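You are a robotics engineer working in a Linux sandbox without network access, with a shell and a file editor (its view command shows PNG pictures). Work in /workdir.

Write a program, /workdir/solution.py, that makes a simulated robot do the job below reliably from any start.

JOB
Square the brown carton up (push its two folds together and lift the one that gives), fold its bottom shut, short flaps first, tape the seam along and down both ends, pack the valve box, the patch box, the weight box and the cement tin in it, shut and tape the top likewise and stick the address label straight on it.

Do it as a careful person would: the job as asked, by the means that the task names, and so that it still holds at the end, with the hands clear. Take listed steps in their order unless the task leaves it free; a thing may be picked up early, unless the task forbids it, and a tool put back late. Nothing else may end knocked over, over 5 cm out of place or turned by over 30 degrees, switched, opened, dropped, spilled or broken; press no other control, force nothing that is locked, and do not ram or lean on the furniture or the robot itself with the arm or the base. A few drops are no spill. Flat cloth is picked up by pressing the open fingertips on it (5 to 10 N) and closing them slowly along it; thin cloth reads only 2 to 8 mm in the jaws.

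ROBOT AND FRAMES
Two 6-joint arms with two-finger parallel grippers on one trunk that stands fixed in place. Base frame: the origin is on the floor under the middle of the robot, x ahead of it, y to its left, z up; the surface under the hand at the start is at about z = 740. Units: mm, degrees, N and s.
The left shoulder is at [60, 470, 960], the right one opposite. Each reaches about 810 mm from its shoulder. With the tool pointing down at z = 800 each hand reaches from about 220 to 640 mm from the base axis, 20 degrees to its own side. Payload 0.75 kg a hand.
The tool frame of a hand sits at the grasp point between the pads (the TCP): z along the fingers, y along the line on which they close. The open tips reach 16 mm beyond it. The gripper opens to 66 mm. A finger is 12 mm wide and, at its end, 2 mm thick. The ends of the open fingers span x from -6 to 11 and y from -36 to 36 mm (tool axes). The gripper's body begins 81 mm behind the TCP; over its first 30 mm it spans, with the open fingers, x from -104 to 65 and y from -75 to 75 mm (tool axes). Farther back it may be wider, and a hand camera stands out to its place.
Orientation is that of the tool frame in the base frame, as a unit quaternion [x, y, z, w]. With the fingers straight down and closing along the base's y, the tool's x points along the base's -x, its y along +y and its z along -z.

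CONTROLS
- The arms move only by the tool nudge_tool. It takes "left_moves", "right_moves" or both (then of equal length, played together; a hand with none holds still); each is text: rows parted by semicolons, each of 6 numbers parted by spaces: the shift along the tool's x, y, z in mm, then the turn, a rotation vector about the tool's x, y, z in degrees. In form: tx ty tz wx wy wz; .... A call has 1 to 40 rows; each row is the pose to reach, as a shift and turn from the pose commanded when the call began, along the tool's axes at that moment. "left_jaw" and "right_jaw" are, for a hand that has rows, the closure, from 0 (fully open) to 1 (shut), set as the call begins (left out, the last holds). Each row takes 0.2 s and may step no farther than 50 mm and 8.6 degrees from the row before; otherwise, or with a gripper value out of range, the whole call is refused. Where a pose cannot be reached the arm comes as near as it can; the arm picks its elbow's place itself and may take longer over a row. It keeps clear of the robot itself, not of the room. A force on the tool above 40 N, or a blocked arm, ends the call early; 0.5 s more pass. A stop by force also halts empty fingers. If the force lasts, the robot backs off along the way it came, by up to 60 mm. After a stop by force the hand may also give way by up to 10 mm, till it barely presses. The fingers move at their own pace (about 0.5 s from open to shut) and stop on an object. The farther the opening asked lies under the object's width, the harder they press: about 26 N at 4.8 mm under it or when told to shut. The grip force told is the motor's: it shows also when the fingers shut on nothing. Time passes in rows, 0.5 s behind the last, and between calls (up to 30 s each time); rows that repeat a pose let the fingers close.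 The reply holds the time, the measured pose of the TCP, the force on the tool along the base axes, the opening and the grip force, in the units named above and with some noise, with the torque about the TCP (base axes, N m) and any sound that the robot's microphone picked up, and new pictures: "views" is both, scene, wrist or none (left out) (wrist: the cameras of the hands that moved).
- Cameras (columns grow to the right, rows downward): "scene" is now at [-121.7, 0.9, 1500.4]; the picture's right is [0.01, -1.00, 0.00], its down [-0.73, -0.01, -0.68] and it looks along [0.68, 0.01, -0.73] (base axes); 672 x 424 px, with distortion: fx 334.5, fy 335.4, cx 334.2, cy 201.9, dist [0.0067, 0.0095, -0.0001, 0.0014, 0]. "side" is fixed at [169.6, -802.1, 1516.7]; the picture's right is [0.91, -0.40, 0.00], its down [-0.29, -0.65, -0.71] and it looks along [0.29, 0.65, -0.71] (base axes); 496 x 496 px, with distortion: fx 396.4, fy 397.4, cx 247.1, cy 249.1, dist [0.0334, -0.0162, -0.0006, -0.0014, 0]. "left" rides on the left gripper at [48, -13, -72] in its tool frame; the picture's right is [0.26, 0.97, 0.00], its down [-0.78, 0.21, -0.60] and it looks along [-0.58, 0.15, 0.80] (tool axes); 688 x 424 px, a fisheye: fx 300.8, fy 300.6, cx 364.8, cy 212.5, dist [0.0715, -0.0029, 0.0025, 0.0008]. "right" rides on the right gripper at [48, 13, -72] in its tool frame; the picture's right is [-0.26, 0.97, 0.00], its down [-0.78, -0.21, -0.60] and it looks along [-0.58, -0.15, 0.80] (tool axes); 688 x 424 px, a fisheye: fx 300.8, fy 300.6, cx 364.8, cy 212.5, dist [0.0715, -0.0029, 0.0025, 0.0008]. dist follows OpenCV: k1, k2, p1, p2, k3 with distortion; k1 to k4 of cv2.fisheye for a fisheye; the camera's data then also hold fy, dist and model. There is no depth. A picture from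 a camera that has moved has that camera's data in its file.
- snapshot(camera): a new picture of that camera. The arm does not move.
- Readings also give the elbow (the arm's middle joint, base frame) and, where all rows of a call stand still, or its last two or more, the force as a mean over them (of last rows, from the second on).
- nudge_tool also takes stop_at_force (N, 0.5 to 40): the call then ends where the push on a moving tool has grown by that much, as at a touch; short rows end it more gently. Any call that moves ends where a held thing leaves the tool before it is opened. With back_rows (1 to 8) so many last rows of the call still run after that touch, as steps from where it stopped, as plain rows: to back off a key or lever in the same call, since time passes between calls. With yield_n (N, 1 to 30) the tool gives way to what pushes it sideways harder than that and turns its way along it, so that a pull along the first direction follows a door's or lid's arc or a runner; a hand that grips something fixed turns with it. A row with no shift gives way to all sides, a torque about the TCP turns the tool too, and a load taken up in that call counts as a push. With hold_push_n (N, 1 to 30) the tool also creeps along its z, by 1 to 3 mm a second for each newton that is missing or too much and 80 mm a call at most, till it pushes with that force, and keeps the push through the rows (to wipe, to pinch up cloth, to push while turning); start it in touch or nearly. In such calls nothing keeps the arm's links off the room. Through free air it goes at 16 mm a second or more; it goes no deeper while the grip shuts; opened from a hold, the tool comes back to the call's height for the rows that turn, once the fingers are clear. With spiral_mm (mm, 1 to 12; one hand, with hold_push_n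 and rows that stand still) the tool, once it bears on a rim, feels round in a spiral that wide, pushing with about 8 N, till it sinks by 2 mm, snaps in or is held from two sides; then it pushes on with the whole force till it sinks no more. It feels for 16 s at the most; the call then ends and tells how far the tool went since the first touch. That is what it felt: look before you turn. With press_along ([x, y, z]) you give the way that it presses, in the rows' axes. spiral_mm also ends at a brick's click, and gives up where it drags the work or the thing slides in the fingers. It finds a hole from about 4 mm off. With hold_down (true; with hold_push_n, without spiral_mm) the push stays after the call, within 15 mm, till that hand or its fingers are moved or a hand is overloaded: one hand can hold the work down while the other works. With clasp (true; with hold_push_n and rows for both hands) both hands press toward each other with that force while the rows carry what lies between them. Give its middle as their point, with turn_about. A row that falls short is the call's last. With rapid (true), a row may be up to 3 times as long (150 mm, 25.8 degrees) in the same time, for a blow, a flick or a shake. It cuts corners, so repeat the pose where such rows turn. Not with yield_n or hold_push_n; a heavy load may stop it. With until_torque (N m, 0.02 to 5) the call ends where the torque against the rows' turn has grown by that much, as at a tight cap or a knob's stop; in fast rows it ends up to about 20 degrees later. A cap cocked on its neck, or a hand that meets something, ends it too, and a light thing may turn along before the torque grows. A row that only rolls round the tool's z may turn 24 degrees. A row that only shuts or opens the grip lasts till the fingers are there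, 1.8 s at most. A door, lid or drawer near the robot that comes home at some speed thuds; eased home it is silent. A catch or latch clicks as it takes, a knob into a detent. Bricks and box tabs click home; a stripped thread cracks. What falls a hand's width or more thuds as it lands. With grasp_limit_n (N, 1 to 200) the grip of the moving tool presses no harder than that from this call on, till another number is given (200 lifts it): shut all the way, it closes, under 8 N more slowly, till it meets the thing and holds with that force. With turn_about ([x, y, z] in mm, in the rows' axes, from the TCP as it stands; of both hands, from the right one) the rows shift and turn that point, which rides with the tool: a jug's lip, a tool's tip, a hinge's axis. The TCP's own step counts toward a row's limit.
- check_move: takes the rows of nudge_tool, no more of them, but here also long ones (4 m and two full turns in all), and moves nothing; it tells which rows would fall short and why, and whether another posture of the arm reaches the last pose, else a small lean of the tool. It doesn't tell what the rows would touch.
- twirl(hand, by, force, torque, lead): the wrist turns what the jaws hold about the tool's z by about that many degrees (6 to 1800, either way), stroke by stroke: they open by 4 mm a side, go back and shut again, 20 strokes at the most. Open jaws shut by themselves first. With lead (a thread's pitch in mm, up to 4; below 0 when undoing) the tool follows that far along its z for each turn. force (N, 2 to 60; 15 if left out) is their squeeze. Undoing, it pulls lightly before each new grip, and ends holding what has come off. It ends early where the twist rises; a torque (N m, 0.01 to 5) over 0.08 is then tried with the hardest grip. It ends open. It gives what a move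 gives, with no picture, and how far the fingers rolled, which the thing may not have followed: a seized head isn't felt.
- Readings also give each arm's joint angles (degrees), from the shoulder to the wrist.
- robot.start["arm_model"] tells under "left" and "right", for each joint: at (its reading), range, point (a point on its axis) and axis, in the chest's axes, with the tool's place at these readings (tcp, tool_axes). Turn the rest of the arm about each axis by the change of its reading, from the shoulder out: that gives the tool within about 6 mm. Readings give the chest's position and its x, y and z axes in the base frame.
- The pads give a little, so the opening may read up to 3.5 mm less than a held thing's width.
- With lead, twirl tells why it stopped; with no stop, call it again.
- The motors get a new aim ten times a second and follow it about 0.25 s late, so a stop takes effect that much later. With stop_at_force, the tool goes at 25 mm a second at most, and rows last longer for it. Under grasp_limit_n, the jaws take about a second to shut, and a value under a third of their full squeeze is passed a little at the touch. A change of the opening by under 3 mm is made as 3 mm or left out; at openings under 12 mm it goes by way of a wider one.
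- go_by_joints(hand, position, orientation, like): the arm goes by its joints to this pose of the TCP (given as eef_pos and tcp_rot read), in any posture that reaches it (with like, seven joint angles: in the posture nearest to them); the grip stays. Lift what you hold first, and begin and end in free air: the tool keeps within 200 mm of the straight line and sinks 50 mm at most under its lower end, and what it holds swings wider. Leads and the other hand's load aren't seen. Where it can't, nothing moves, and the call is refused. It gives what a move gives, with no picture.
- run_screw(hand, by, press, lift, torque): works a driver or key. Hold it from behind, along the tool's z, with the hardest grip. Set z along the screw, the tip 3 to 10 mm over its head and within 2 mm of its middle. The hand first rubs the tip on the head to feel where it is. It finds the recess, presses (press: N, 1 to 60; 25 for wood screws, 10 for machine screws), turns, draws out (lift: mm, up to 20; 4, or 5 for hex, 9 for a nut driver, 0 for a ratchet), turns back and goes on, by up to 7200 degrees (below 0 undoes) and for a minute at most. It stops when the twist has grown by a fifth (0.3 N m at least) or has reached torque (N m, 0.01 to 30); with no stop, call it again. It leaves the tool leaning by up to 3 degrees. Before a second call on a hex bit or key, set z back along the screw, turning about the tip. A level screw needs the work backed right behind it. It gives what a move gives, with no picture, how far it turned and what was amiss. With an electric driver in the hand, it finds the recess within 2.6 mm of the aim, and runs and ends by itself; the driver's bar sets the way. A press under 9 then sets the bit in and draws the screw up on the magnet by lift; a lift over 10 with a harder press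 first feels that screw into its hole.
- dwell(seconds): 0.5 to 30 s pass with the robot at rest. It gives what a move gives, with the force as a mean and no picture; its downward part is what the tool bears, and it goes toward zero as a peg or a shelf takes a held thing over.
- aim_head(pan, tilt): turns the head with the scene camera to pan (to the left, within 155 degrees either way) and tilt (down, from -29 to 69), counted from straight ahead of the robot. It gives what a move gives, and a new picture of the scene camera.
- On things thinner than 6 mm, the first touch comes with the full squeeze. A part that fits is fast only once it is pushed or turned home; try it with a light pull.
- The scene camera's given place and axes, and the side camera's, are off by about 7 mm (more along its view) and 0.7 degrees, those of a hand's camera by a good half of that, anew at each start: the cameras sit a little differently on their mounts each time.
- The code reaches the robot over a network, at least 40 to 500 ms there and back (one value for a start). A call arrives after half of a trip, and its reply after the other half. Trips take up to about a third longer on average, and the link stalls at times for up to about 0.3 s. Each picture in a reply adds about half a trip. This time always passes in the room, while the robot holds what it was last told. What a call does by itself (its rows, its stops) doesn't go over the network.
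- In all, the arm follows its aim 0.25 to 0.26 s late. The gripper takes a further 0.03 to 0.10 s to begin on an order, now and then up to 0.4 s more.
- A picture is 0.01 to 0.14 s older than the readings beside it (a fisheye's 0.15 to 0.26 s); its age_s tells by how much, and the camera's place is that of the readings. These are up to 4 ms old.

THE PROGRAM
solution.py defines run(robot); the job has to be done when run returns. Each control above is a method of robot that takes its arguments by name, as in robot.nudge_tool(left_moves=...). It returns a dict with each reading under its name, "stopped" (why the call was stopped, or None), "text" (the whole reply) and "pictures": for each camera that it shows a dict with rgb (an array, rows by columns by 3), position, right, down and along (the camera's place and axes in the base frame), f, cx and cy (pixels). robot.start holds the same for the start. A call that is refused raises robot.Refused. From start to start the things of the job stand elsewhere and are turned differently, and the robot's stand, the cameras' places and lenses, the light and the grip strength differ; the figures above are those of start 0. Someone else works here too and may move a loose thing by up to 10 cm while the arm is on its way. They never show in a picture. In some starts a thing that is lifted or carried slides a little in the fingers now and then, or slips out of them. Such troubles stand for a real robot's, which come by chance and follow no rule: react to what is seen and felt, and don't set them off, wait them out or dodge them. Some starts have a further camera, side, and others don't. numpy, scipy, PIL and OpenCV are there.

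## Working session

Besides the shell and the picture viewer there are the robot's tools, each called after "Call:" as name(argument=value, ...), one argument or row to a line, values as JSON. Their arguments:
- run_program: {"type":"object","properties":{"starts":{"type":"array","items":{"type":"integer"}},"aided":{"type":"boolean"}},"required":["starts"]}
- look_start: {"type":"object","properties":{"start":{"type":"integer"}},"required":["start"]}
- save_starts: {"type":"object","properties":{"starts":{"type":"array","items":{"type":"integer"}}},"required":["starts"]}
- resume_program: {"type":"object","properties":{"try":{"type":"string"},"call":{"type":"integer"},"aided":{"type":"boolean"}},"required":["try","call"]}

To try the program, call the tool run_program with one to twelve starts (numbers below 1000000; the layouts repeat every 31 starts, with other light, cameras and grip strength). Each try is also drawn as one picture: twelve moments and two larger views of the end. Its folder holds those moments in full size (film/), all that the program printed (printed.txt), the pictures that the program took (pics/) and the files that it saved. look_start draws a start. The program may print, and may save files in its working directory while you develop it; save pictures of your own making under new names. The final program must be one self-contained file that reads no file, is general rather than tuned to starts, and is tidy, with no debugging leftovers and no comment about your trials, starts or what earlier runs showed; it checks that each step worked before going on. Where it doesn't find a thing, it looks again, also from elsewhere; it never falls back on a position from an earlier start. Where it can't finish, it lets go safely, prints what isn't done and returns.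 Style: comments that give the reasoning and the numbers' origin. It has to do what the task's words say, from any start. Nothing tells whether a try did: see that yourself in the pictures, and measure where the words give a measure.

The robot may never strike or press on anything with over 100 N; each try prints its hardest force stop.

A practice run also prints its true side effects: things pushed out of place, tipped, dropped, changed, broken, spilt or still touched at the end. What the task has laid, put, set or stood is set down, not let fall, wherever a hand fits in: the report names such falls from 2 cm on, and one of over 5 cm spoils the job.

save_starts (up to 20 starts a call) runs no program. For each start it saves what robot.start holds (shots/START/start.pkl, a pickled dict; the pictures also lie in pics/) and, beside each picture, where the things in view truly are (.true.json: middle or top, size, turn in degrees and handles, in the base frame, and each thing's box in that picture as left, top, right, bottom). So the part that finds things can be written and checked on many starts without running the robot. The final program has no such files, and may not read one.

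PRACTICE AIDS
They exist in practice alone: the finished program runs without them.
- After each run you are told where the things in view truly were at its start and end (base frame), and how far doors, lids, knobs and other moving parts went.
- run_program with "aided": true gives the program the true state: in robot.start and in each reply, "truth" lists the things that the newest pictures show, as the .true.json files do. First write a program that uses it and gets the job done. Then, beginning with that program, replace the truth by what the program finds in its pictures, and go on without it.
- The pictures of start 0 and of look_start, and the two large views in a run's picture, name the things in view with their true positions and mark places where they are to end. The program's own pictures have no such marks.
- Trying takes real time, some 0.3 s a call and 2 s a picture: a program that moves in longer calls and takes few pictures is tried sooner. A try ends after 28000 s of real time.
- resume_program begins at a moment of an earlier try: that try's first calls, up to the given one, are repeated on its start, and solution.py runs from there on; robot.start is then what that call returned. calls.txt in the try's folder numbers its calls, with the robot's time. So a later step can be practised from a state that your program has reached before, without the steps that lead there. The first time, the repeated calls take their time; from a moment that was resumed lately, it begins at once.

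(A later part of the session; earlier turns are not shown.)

Call:
run_program(
  starts=[41,47,49,50,51,52],
  aided=true,
)

```text
start 41: the program ran to its end; ended at 1260 s after 623 calls; force stops 0; side effects: none; picture: runs/114_start41/film.png
truly, at the start (base frame, mm): brown carton middle [490.0, -65.0, 742.0], turned -90.0 degrees; valve box middle [385.0, 150.0, 761.0], turned -4.0 degrees; brown carton inside top [445.0, -65.0, 828.0], turned -90.0 degrees; patch box middle [337.0, 284.0, 756.0], turned 94.0 degrees; weight box middle [511.0, 264.0, 757.0], turned -49.0 degrees; cement tin middle [504.0, 172.0, 766.0], turned -24.0 degrees; address label middle [605.0, 180.0, 815.0], turned -90.0 degrees; brown carton front bottom flap middle [396.0, -65.0, 742.0], turned to 0.0 degrees (shut 90.0, open 0.0); brown carton back bottom flap middle [396.0, -235.0, 752.0], turned to 0.0 degrees (shut 90.0, open 0.0); brown carton left bottom flap middle [400.0, -30.0, 749.0], turned to 0.0 degrees (shut 90.0, open 0.0); brown carton right bottom flap middle [400.0, -270.0, 745.0], turned to -0.0 degrees (shut 90.0, open 0.0); spare tape roll middle [520.0, 400.0, 764.0], turned -90.0 degrees; brown carton left wall middle [490.0, -30.0, 749.0], turned to 2.0 degrees (shut 90.0, open 0.0); brown carton back wall middle [490.0, -235.0, 752.0], turned to 178.0 degrees (shut 90.0, open 0.0); label feeder middle [631.0, 180.0, 777.0], turned -90.0 degrees; brown carton right wall middle [490.0, -270.0, 745.0], turned to 2.0 degrees (shut 90.0, open 0.0)
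truly, at the end (base frame, mm): brown carton middle [471.0, -123.0, 792.0], turned -53.0 degrees; valve box middle [472.0, -201.0, 768.0], turned 125.0 degrees; brown carton inside top [402.0, -176.0, 748.0], turned -53.0 degrees; weight box middle [414.0, -134.0, 763.0], turned -52.0 degrees; cement tin middle [407.0, -245.0, 773.0], turned -49.0 degrees; address label middle [440.0, -157.0, 845.0], turned -142.0 degrees; brown carton right top flap middle [451.0, -241.0, 839.0], turned to 90.0 degrees (shut 90.0, open 0.0); brown carton back top flap middle [370.0, -206.0, 843.0], turned to 90.2 degrees (shut 90.0, open 0.0); brown carton front top flap middle [437.0, -149.0, 843.0], turned to 90.3 degrees (shut 90.0, open 0.0); brown carton right wall middle [478.0, -274.0, 792.0], turned to 88.4 degrees (shut 90.0, open 0.0)
truly, parts that move: brown carton front bottom flap turns from 90 (shut) to 0 (open) degrees: 0 at the start, -0.5 to 90.3 on the way, 90 at the end; brown carton back bottom flap turns from 90 (shut) to 0 (open) degrees: 0 at the start, -0.9 to 90.3 on the way, 90 at the end; brown carton left bottom flap turns from 90 (shut) to 0 (open) degrees: 0 at the start, 0 to 108.1 on the way, 89.7 at the end; brown carton right bottom flap turns from 90 (shut) to 0 (open) degrees: -0 at the start, -0.1 to 119.6 on the way, 89.7 at the end; brown carton left wall turns from 90 (shut) to 0 (open) degrees: 2 at the start, 2 to 132.8 on the way, 88.4 at the end; brown carton back wall turns from 90 (shut) to 0 (open) degrees: 178 at the start, 47.2 to 178 on the way, 91.6 at the end; brown carton right wall turns from 90 (shut) to 0 (open) degrees: 2 at the start, 2 to 132.8 on the way, 88.4 at the end; brown carton right top flap turns from 90 (shut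) to 0 (open) degrees: -0 at the start, -0.1 to 115.9 on the way, 90 at the end
reached step 21

start 47: the program ran to its end; ended at 1353 s after 647 calls; force stops 0; side effects: none; picture: runs/114_start47/film.png
truly, at the start (base frame, mm): valve box middle [415.0, 45.0, 761.0], turned -94.0 degrees; brown carton inside top [445.0, -165.0, 828.0], turned -90.0 degrees; patch box middle [386.0, 183.0, 756.0], turned -46.0 degrees; weight box middle [568.0, 193.0, 757.0], turned -43.0 degrees; cement tin middle [505.0, 10.0, 766.0], turned -160.0 degrees; address label middle [605.0, 80.0, 815.0], turned -90.0 degrees; brown carton front bottom flap middle [396.0, -165.0, 742.0], turned to 0.0 degrees (shut 90.0, open 0.0); brown carton left bottom flap middle [400.0, -130.0, 749.0], turned to 0.0 degrees (shut 90.0, open 0.0); brown carton back bottom flap middle [396.0, -335.0, 752.0], turned to 0.0 degrees (shut 90.0, open 0.0); brown carton left wall middle [490.0, -130.0, 749.0], turned to 2.0 degrees (shut 90.0, open 0.0); brown carton back wall middle [490.0, -335.0, 752.0], turned to 178.0 degrees (shut 90.0, open 0.0); brown carton left top flap middle [580.0, -130.0, 749.0], turned to 0.0 degrees (shut 90.0, open 0.0); brown carton front top flap middle [584.0, -165.0, 742.0], turned to 0.0 degrees (shut 90.0, open 0.0); brown carton back top flap middle [584.0, -335.0, 752.0], turned to 0.0 degrees (shut 90.0, open 0.0)
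truly, at the end (base frame, mm): brown carton middle [469.0, -126.0, 792.0], turned -53.0 degrees; valve box middle [466.0, -203.0, 768.0], turned -55.0 degrees; brown carton inside top [400.0, -179.0, 748.0], turned -53.0 degrees; patch box middle [342.0, -177.0, 763.0], turned -54.0 degrees; weight box middle [404.0, -124.0, 764.0], turned -52.0 degrees; cement tin middle [397.0, -244.0, 773.0], turned 141.0 degrees; address label middle [440.0, -156.0, 845.0], turned -142.0 degrees; brown carton right top flap middle [448.0, -244.0, 839.0], turned to 90.0 degrees (shut 90.0, open 0.0); brown carton back top flap middle [368.0, -209.0, 843.0], turned to 90.0 degrees (shut 90.0, open 0.0); brown carton front top flap middle [435.0, -153.0, 843.0], turned to 90.3 degrees (shut 90.0, open 0.0); brown carton right wall middle [475.0, -278.0, 792.0], turned to 88.5 degrees (shut 90.0, open 0.0)
truly, parts that move: brown carton front bottom flap turns from 90 (shut) to 0 (open) degrees: 0 at the start, -1.5 to 90.3 on the way, 90 at the end; brown carton left bottom flap turns from 90 (shut) to 0 (open) degrees: 0 at the start, 0 to 110.2 on the way, 89.7 at the end; brown carton back bottom flap turns from 90 (shut) to 0 (open) degrees: 0 at the start, -1.5 to 90.3 on the way, 90 at the end; brown carton left wall turns from 90 (shut) to 0 (open) degrees: 2 at the start, 2 to 132.8 on the way, 88.5 at the end; brown carton back wall turns from 90 (shut) to 0 (open) degrees: 178 at the start, 47.2 to 178 on the way, 91.5 at the end; brown carton left top flap turns from 90 (shut) to 0 (open) degrees: 0 at the start, 0 to 116 on the way, 90 at the end; brown carton front top flap turns from 90 (shut) to 0 (open) degrees: 0 at the start, -1.4 to 90.3 on the way, 90.3 at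 the end; brown carton back top flap turns from 90 (shut) to 0 (open) degrees: 0 at the start, 0 to 90.3 on the way, 90 at the end
again: the cement tin isn't in the jaws [('make_room', 1848), ('take', 1813)]
reached step 21

start 49: the program ran to its end; ended at 1503 s after 643 calls; force stops 0; side effects: none; picture: runs/114_start49/film.png
truly, at the start (base frame, mm): brown carton middle [358.0, -160.0, 742.0], turned -87.0 degrees; valve box middle [441.0, 71.0, 761.0], turned -70.0 degrees; brown carton inside top [313.0, -162.0, 828.0], turned -87.0 degrees; patch box middle [327.0, 180.0, 756.0], turned -75.0 degrees; weight box middle [435.0, 179.0, 757.0], turned 173.0 degrees; cement tin middle [297.0, 71.0, 766.0], turned 60.0 degrees; address label middle [557.0, 33.0, 815.0], turned -84.0 degrees; brown carton left wall middle [356.0, -125.0, 749.0], turned to 2.0 degrees (shut 90.0, open 0.0); brown carton left bottom flap middle [266.0, -130.0, 749.0], turned to 0.0 degrees (shut 90.0, open 0.0); brown carton front bottom flap middle [264.0, -165.0, 742.0], turned to 0.0 degrees (shut 90.0, open 0.0); brown carton left top flap middle [446.0, -120.0, 749.0], turned to 0.0 degrees (shut 90.0, open 0.0); brown carton front top flap middle [451.0, -155.0, 742.0], turned to 0.0 degrees (shut 90.0, open 0.0); brown carton back wall middle [367.0, -330.0, 752.0], turned to 178.0 degrees (shut 90.0, open 0.0); brown carton back bottom flap middle [274.0, -335.0, 752.0], turned to 0.0 degrees (shut 90.0, open 0.0); brown carton back top flap middle [461.0, -324.0, 752.0], turned to 0.0 degrees (shut 90.0, open 0.0); brown carton right wall middle [369.0, -365.0, 745.0], turned to 2.0 degrees (shut 90.0, open 0.0)
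truly, at the end (base frame, mm): brown carton middle [467.0, -130.0, 792.0], turned -52.0 degrees; valve box middle [463.0, -204.0, 768.0], turned -54.0 degrees; brown carton inside top [398.0, -183.0, 748.0], turned -52.0 degrees; patch box middle [348.0, -184.0, 763.0], turned -50.0 degrees; weight box middle [405.0, -129.0, 764.0], turned 128.0 degrees; cement tin middle [402.0, -249.0, 773.0], turned 103.0 degrees; address label middle [435.0, -158.0, 845.0], turned -142.0 degrees; brown carton right top flap middle [447.0, -247.0, 839.0], turned to 90.0 degrees (shut 90.0, open 0.0); brown carton back top flap middle [366.0, -212.0, 843.0], turned to 90.1 degrees (shut 90.0, open 0.0); brown carton front top flap middle [433.0, -156.0, 843.0], turned to 90.3 degrees (shut 90.0, open 0.0); brown carton right wall middle [473.0, -281.0, 792.0], turned to 88.8 degrees (shut 90.0, open 0.0)
truly, parts that move: brown carton left wall turns from 90 (shut) to 0 (open) degrees: 2 at the start, 2 to 132.4 on the way, 88.8 at the end; brown carton left bottom flap turns from 90 (shut) to 0 (open) degrees: 0 at the start, 0 to 110.4 on the way, 89.7 at the end; brown carton front bottom flap turns from 90 (shut) to 0 (open) degrees: 0 at the start, -1.5 to 90.3 on the way, 90 at the end; brown carton left top flap turns from 90 (shut) to 0 (open) degrees: 0 at the start, 0 to 115.1 on the way, 90 at the end; brown carton front top flap turns from 90 (shut) to 0 (open) degrees: 0 at the start, -2.3 to 90.3 on the way, 90.3 at the end; brown carton back wall turns from 90 (shut) to 0 (open) degrees: 178 at the start, 47.6 to 178 on the way, 91.2 at the end; brown carton back bottom flap turns from 90 (shut) to 0 (open) degrees: 0 at the start, -1.5 to 90.3 on the way, 90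 at the end; brown carton back top flap turns from 90 (shut) to 0 (open) degrees: 0 at the start, 0 to 90.3 on the way, 90.1 at the end
reached step 21

start 50: the program ran to its end; ended at 269 s after 131 calls; force stops 3, the hardest at 56 N; side effects: none; picture: runs/114_start50/film.png
truly, at the start (base frame, mm): brown carton middle [383.0, -177.0, 742.0], turned -85.0 degrees; valve box middle [310.0, 129.0, 761.0], turned -22.0 degrees; brown carton inside top [339.0, -181.0, 828.0], turned -85.0 degrees; patch box middle [327.0, 247.0, 756.0], turned 3.0 degrees; weight box middle [453.0, 143.0, 757.0], turned -133.0 degrees; cement tin middle [399.0, 9.0, 766.0], turned 175.0 degrees; address label middle [576.0, 36.0, 815.0], turned -118.0 degrees; brown carton back wall middle [398.0, -346.0, 752.0], turned to 178.0 degrees (shut 90.0, open 0.0); brown carton back top flap middle [491.0, -338.0, 752.0], turned to 0.0 degrees (shut 90.0, open 0.0); brown carton back bottom flap middle [304.0, -355.0, 752.0], turned to 0.0 degrees (shut 90.0, open 0.0); brown carton front top flap middle [477.0, -169.0, 742.0], turned to 0.0 degrees (shut 90.0, open 0.0); brown carton left wall middle [380.0, -142.0, 749.0], turned to 2.0 degrees (shut 90.0, open 0.0); brown carton left top flap middle [470.0, -135.0, 749.0], turned to 0.0 degrees (shut 90.0, open 0.0); brown carton front bottom flap middle [290.0, -185.0, 742.0], turned to 0.0 degrees (shut 90.0, open 0.0); brown carton left bottom flap middle [291.0, -150.0, 749.0], turned to 0.0 degrees (shut 90.0, open 0.0); red tape gun middle [469.0, -528.0, 769.0], turned 15.0 degrees
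truly, at the end (base frame, mm): brown carton middle [383.0, -177.0, 742.0], turned -85.0 degrees; valve box middle [309.0, 330.0, 761.0], turned 1.0 degrees; brown carton inside top [339.0, -181.0, 828.0], turned -85.0 degrees; patch box middle [327.0, 247.0, 756.0], turned 3.0 degrees; weight box middle [453.0, 143.0, 757.0], turned -133.0 degrees; cement tin middle [422.0, 1.0, 766.0], turned 169.0 degrees; address label middle [576.0, 36.0, 815.0], turned -118.0 degrees; spare tape roll middle [470.0, 300.0, 764.0], turned -90.0 degrees; red tape gun middle [469.0, -528.0, 769.0], turned 15.0 degrees
truly, parts that move: brown carton back wall turns from 90 (shut) to 0 (open) degrees: 178 at the start, 178 to 178 on the way, 178 at the end; brown carton back top flap turns from 90 (shut) to 0 (open) degrees: 0 at the start, 0 to 0 on the way, 0 at the end; brown carton back bottom flap turns from 90 (shut) to 0 (open) degrees: 0 at the start, 0 to 0 on the way, 0 at the end; brown carton front top flap turns from 90 (shut) to 0 (open) degrees: 0 at the start, 0 to 0 on the way, 0 at the end; brown carton left wall turns from 90 (shut) to 0 (open) degrees: 2 at the start, 2 to 2 on the way, 2 at the end; brown carton left top flap turns from 90 (shut) to 0 (open) degrees: 0 at the start, 0 to 0 on the way, 0 at the end; brown carton front bottom flap turns from 90 (shut) to 0 (open) degrees: 0 at the start, 0 to 0 on the way, 0 at the end; brown carton left bottom flap turns from 90 (shut) to 0 (open) degrees: 0 at the start, 0 to 0 on the way, 0 at the end
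again: a move was stopped in row 2 (left hand): the force on the tool passed its limit at 47 N (the readings are from after the stop); the commanded pose is now the measured one [('make_room', 1848), ('set_down', 1829), ('settle', 770)]
again: a move was stopped in row 2 (left hand): the force on the tool passed its limit at 48 N (the readings are from after the stop); the commanded pose is now the measured one [('make_room', 1848), ('set_down', 1829), ('settle', 770)]
again: a move was stopped in row 2 (left hand): the force on the tool passed its limit at 56 N (the readings are from after the stop); the commanded pose is now the measured one [('make_room', 1848), ('set_down', 1829), ('settle', 770)]
FAILED 2 make room Trouble('a move was stopped in row 2 (left hand): the force on the tool passed its limit at 56 N (the readings are from after the stop); the commanded pose is now the measured one')

start 51: the program ran to its end; ended at 1561 s after 762 calls; force stops 0; side effects: none; picture: runs/114_start51/film.png
truly, at the start (base frame, mm): brown carton middle [396.0, -129.0, 742.0], turned -98.0 degrees; valve box middle [470.0, 227.0, 761.0], turned 78.0 degrees; brown carton inside top [352.0, -123.0, 828.0], turned -98.0 degrees; patch box middle [335.0, 97.0, 756.0], turned -9.0 degrees; weight box middle [341.0, 291.0, 757.0], turned -93.0 degrees; cement tin middle [437.0, 81.0, 766.0], turned -34.0 degrees; address label middle [582.0, 108.0, 815.0], turned -111.0 degrees; brown carton left bottom flap middle [312.0, -82.0, 749.0], turned to 0.0 degrees (shut 90.0, open 0.0); brown carton front bottom flap middle [303.0, -116.0, 742.0], turned to 0.0 degrees (shut 90.0, open 0.0); brown carton left wall middle [401.0, -94.0, 749.0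], turned to 2.0 degrees (shut 90.0, open 0.0); brown carton back bottom flap middle [280.0, -284.0, 752.0], turned to 0.0 degrees (shut 90.0, open 0.0); brown carton back wall middle [373.0, -297.0, 752.0], turned to 178.0 degrees (shut 90.0, open 0.0); brown carton left top flap middle [490.0, -106.0, 749.0], turned to 0.0 degrees (shut 90.0, open 0.0); brown carton front top flap middle [489.0, -142.0, 742.0], turned to 0.0 degrees (shut 90.0, open 0.0); brown carton right bottom flap middle [279.0, -320.0, 745.0], turned to -0.0 degrees (shut 90.0, open 0.0); brown carton right wall middle [368.0, -332.0, 745.0], turned to 2.0 degrees (shut 90.0, open 0.0)
truly, at the end (base frame, mm): brown carton middle [494.0, -119.0, 792.0], turned -51.0 degrees; valve box middle [501.0, -186.0, 768.0], turned 122.0 degrees; brown carton inside top [426.0, -174.0, 748.0], turned -51.0 degrees; patch box middle [369.0, -165.0, 763.0], turned -52.0 degrees; weight box middle [434.0, -117.0, 764.0], turned 130.0 degrees; cement tin middle [437.0, -235.0, 773.0], turned -31.0 degrees; address label middle [582.0, 108.0, 815.0], turned -111.0 degrees; brown carton right top flap middle [476.0, -236.0, 839.0], turned to 90.0 degrees (shut 90.0, open 0.0); brown carton back top flap middle [393.0, -203.0, 843.0], turned to 90.2 degrees (shut 90.0, open 0.0); brown carton right wall middle [503.0, -270.0, 792.0], turned to 89.4 degrees (shut 90.0, open 0.0); brown carton front top flap middle [460.0, -147.0, 843.0], turned to 90.3 degrees (shut 90.0, open 0.0)
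truly, parts that move: brown carton left bottom flap turns from 90 (shut) to 0 (open) degrees: 0 at the start, 0 to 115.7 on the way, 89.7 at the end; brown carton front bottom flap turns from 90 (shut) to 0 (open) degrees: 0 at the start, -1.5 to 90.3 on the way, 90 at the end; brown carton left wall turns from 90 (shut) to 0 (open) degrees: 2 at the start, 2 to 133.5 on the way, 89.4 at the end; brown carton back bottom flap turns from 90 (shut) to 0 (open) degrees: 0 at the start, -1.9 to 90.3 on the way, 90 at the end; brown carton back wall turns from 90 (shut) to 0 (open) degrees: 178 at the start, 46.5 to 178 on the way, 90.6 at the end; brown carton left top flap turns from 90 (shut) to 0 (open) degrees: 0 at the start, 0 to 119.1 on the way, 90 at the end; brown carton front top flap turns from 90 (shut) to 0 (open) degrees: 0 at the start, -1.4 to 90.3 on the way, 90.3 at the end; brown carton right bottom flap turns from 90 (shut) to 0 (open) degrees: -0 at the start, -0 to 119.6 on the way, 89.7 at the end
again: the tape gun can't be put in its place [('finish_taping', 2372), ('put_gun_back', 2231), ('fetch_gun', 2165)]
again: the tape gun can't be put in its place [('finish_taping', 2372), ('put_gun_back', 2231), ('fetch_gun', 2165)]
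again: the tape gun can't be put in its place [('finish_taping', 2372), ('put_gun_back', 2231), ('fetch_gun', 2165)]
FAILED 18 put the gun back and check the top's tape Trouble("the tape gun can't be put in its place")

start 52: the program ran to its end; ended at 260 s after 160 calls; force stops 0; side effects: depot cement was dropped, not set down; cement tin was let fall 11 cm into its place; picture: runs/114_start52/film.png
truly, at the start (base frame, mm): brown carton middle [515.0, -186.0, 742.0], turned -92.0 degrees; valve box middle [365.0, 47.0, 761.0], turned 4.0 degrees; brown carton inside top [470.0, -185.0, 828.0], turned -92.0 degrees; patch box middle [403.0, 198.0, 756.0], turned 108.0 degrees; weight box middle [499.0, 138.0, 757.0], turned -173.0 degrees; cement tin middle [461.0, 3.0, 766.0], turned 43.0 degrees; address label middle [600.0, 77.0, 815.0], turned -97.0 degrees; brown carton back bottom flap middle [416.0, -353.0, 752.0], turned to 0.0 degrees (shut 90.0, open 0.0); brown carton front bottom flap middle [421.0, -183.0, 742.0], turned to 0.0 degrees (shut 90.0, open 0.0); brown carton left bottom flap middle [426.0, -148.0, 749.0], turned to 0.0 degrees (shut 90.0, open 0.0); brown carton back wall middle [510.0, -356.0, 752.0], turned to 178.0 degrees (shut 90.0, open 0.0); brown carton left wall middle [516.0, -151.0, 749.0], turned to 2.0 degrees (shut 90.0, open 0.0); brown carton back top flap middle [604.0, -359.0, 752.0], turned to 0.0 degrees (shut 90.0, open 0.0); brown carton front top flap middle [608.0, -189.0, 742.0], turned to 0.0 degrees (shut 90.0, open 0.0); brown carton left top flap middle [605.0, -153.0, 749.0], turned to 0.0 degrees (shut 90.0, open 0.0); spare tape roll middle [520.0, 300.0, 764.0], turned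 -90.0 degrees
truly, at the end (base frame, mm): brown carton middle [515.0, -186.0, 742.0], turned -92.0 degrees; valve box middle [371.0, 299.0, 761.0], turned -1.0 degrees; brown carton inside top [470.0, -185.0, 828.0], turned -92.0 degrees; patch box middle [403.0, 198.0, 756.0], turned 108.0 degrees; weight box middle [499.0, 138.0, 757.0], turned -173.0 degrees; cement tin middle [454.0, 89.0, 766.0], turned 133.0 degrees; address label middle [600.0, 77.0, 815.0], turned -97.0 degrees; spare tape roll middle [520.0, 300.0, 764.0], turned -90.0 degrees
truly, parts that move: brown carton back bottom flap turns from 90 (shut) to 0 (open) degrees: 0 at the start, 0 to 0 on the way, 0 at the end; brown carton front bottom flap turns from 90 (shut) to 0 (open) degrees: 0 at the start, 0 to 0 on the way, 0 at the end; brown carton left bottom flap turns from 90 (shut) to 0 (open) degrees: 0 at the start, 0 to 0 on the way, 0 at the end; brown carton back wall turns from 90 (shut) to 0 (open) degrees: 178 at the start, 178 to 178 on the way, 178 at the end; brown carton left wall turns from 90 (shut) to 0 (open) degrees: 2 at the start, 2 to 2 on the way, 2 at the end; brown carton back top flap turns from 90 (shut) to 0 (open) degrees: 0 at the start, 0 to 0 on the way, 0 at the end; brown carton front top flap turns from 90 (shut) to 0 (open) degrees: 0 at the start, 0 to 0 on the way, 0 at the end; brown carton left top flap turns from 90 (shut) to 0 (open) degrees: 0 at the start, 0 to 0 on the way, 0 at the end
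again: the left hand has lost what it held [('make_room', 1848), ('set_down', 1827), ('travel', 1218)]
again: the cement tin isn't seen [('recover', 1605), ('see_good', 1632)]
again: the cement tin isn't seen [('recover', 1605), ('see_good', 1632)]
FAILED 2 make room Trouble("the cement tin isn't seen")
```

```bash
cd /workdir; ls; wc -l src/*.py
```

```text
an1.py
an10.py
an11.py
an2.py
an3.py
an4.py
an5.py
an6.py
an7.py
an8.py
an9.py
base.py
build.py
calib.py
cam.py
dev.py
devtail.py
dry.py
dry3.py
dryall.sh
e1.py
e10.py
e11.py
e12.py
e13.py
e14.py
e2.py
e3.py
e4.py
e5.py
e6.py
e7.py
e8.py
e9.py
ed.py
exp0.py
exp1.py
exp10.py
exp11.py
exp12.py
exp13.py
exp14.py
exp15.py
exp16.py
exp17.py
exp18.py
exp19.py
exp2.py
exp20.py
exp21.py
exp22.py
exp23.py
exp24.py
exp25.py
exp26.py
exp27.py
exp3.py
exp4.py
exp40.py
exp5.py
exp6.py
exp7.py
exp8.py
exp9.py
feas.py
kin.py
last.sh
lay.py
lg.sh
lint.py
log.txt
lt.py
mk.py
mock.py
mont.py
peek.py
pics
runs
s1.py
s2.py
shots
solution.py
src
src_096
start0
t0.py
t1.py
t10.py
t11.py
t12.py
t13.py
t14.py
t15.py
t16.py
t17.py
t18.py
t19.py
t2.py
t20.py
t21.py
t22.py
t23.py
t24.py
t25.py
t26.py
t27.py
t28.py
t29.py
t3.py
t30.py
t31.py
t32.py
t33.py
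t34.py
t35.py
t36.py
t37.py
t38.py
t39.py
t4.py
t40.py
t41.py
t42.py
t43.py
t44.py
t45.py
t46.py
t47.py
t48.py
t5.py
t6.py
t7.py
t8.py
t9.py
v
x1.py
x2.py
x3.py
x4.py
x5.py
x_l1.py
x_l2.py
x_p.py
xb.py
   237 src/a_geometry.py
   289 src/b_view.py
   300 src/c_robot.py
   201 src/d_things.py
   233 src/e_room.py
   279 src/f_moves.py
   580 src/g_job.py
   491 src/h_job.py
  2610 total
```

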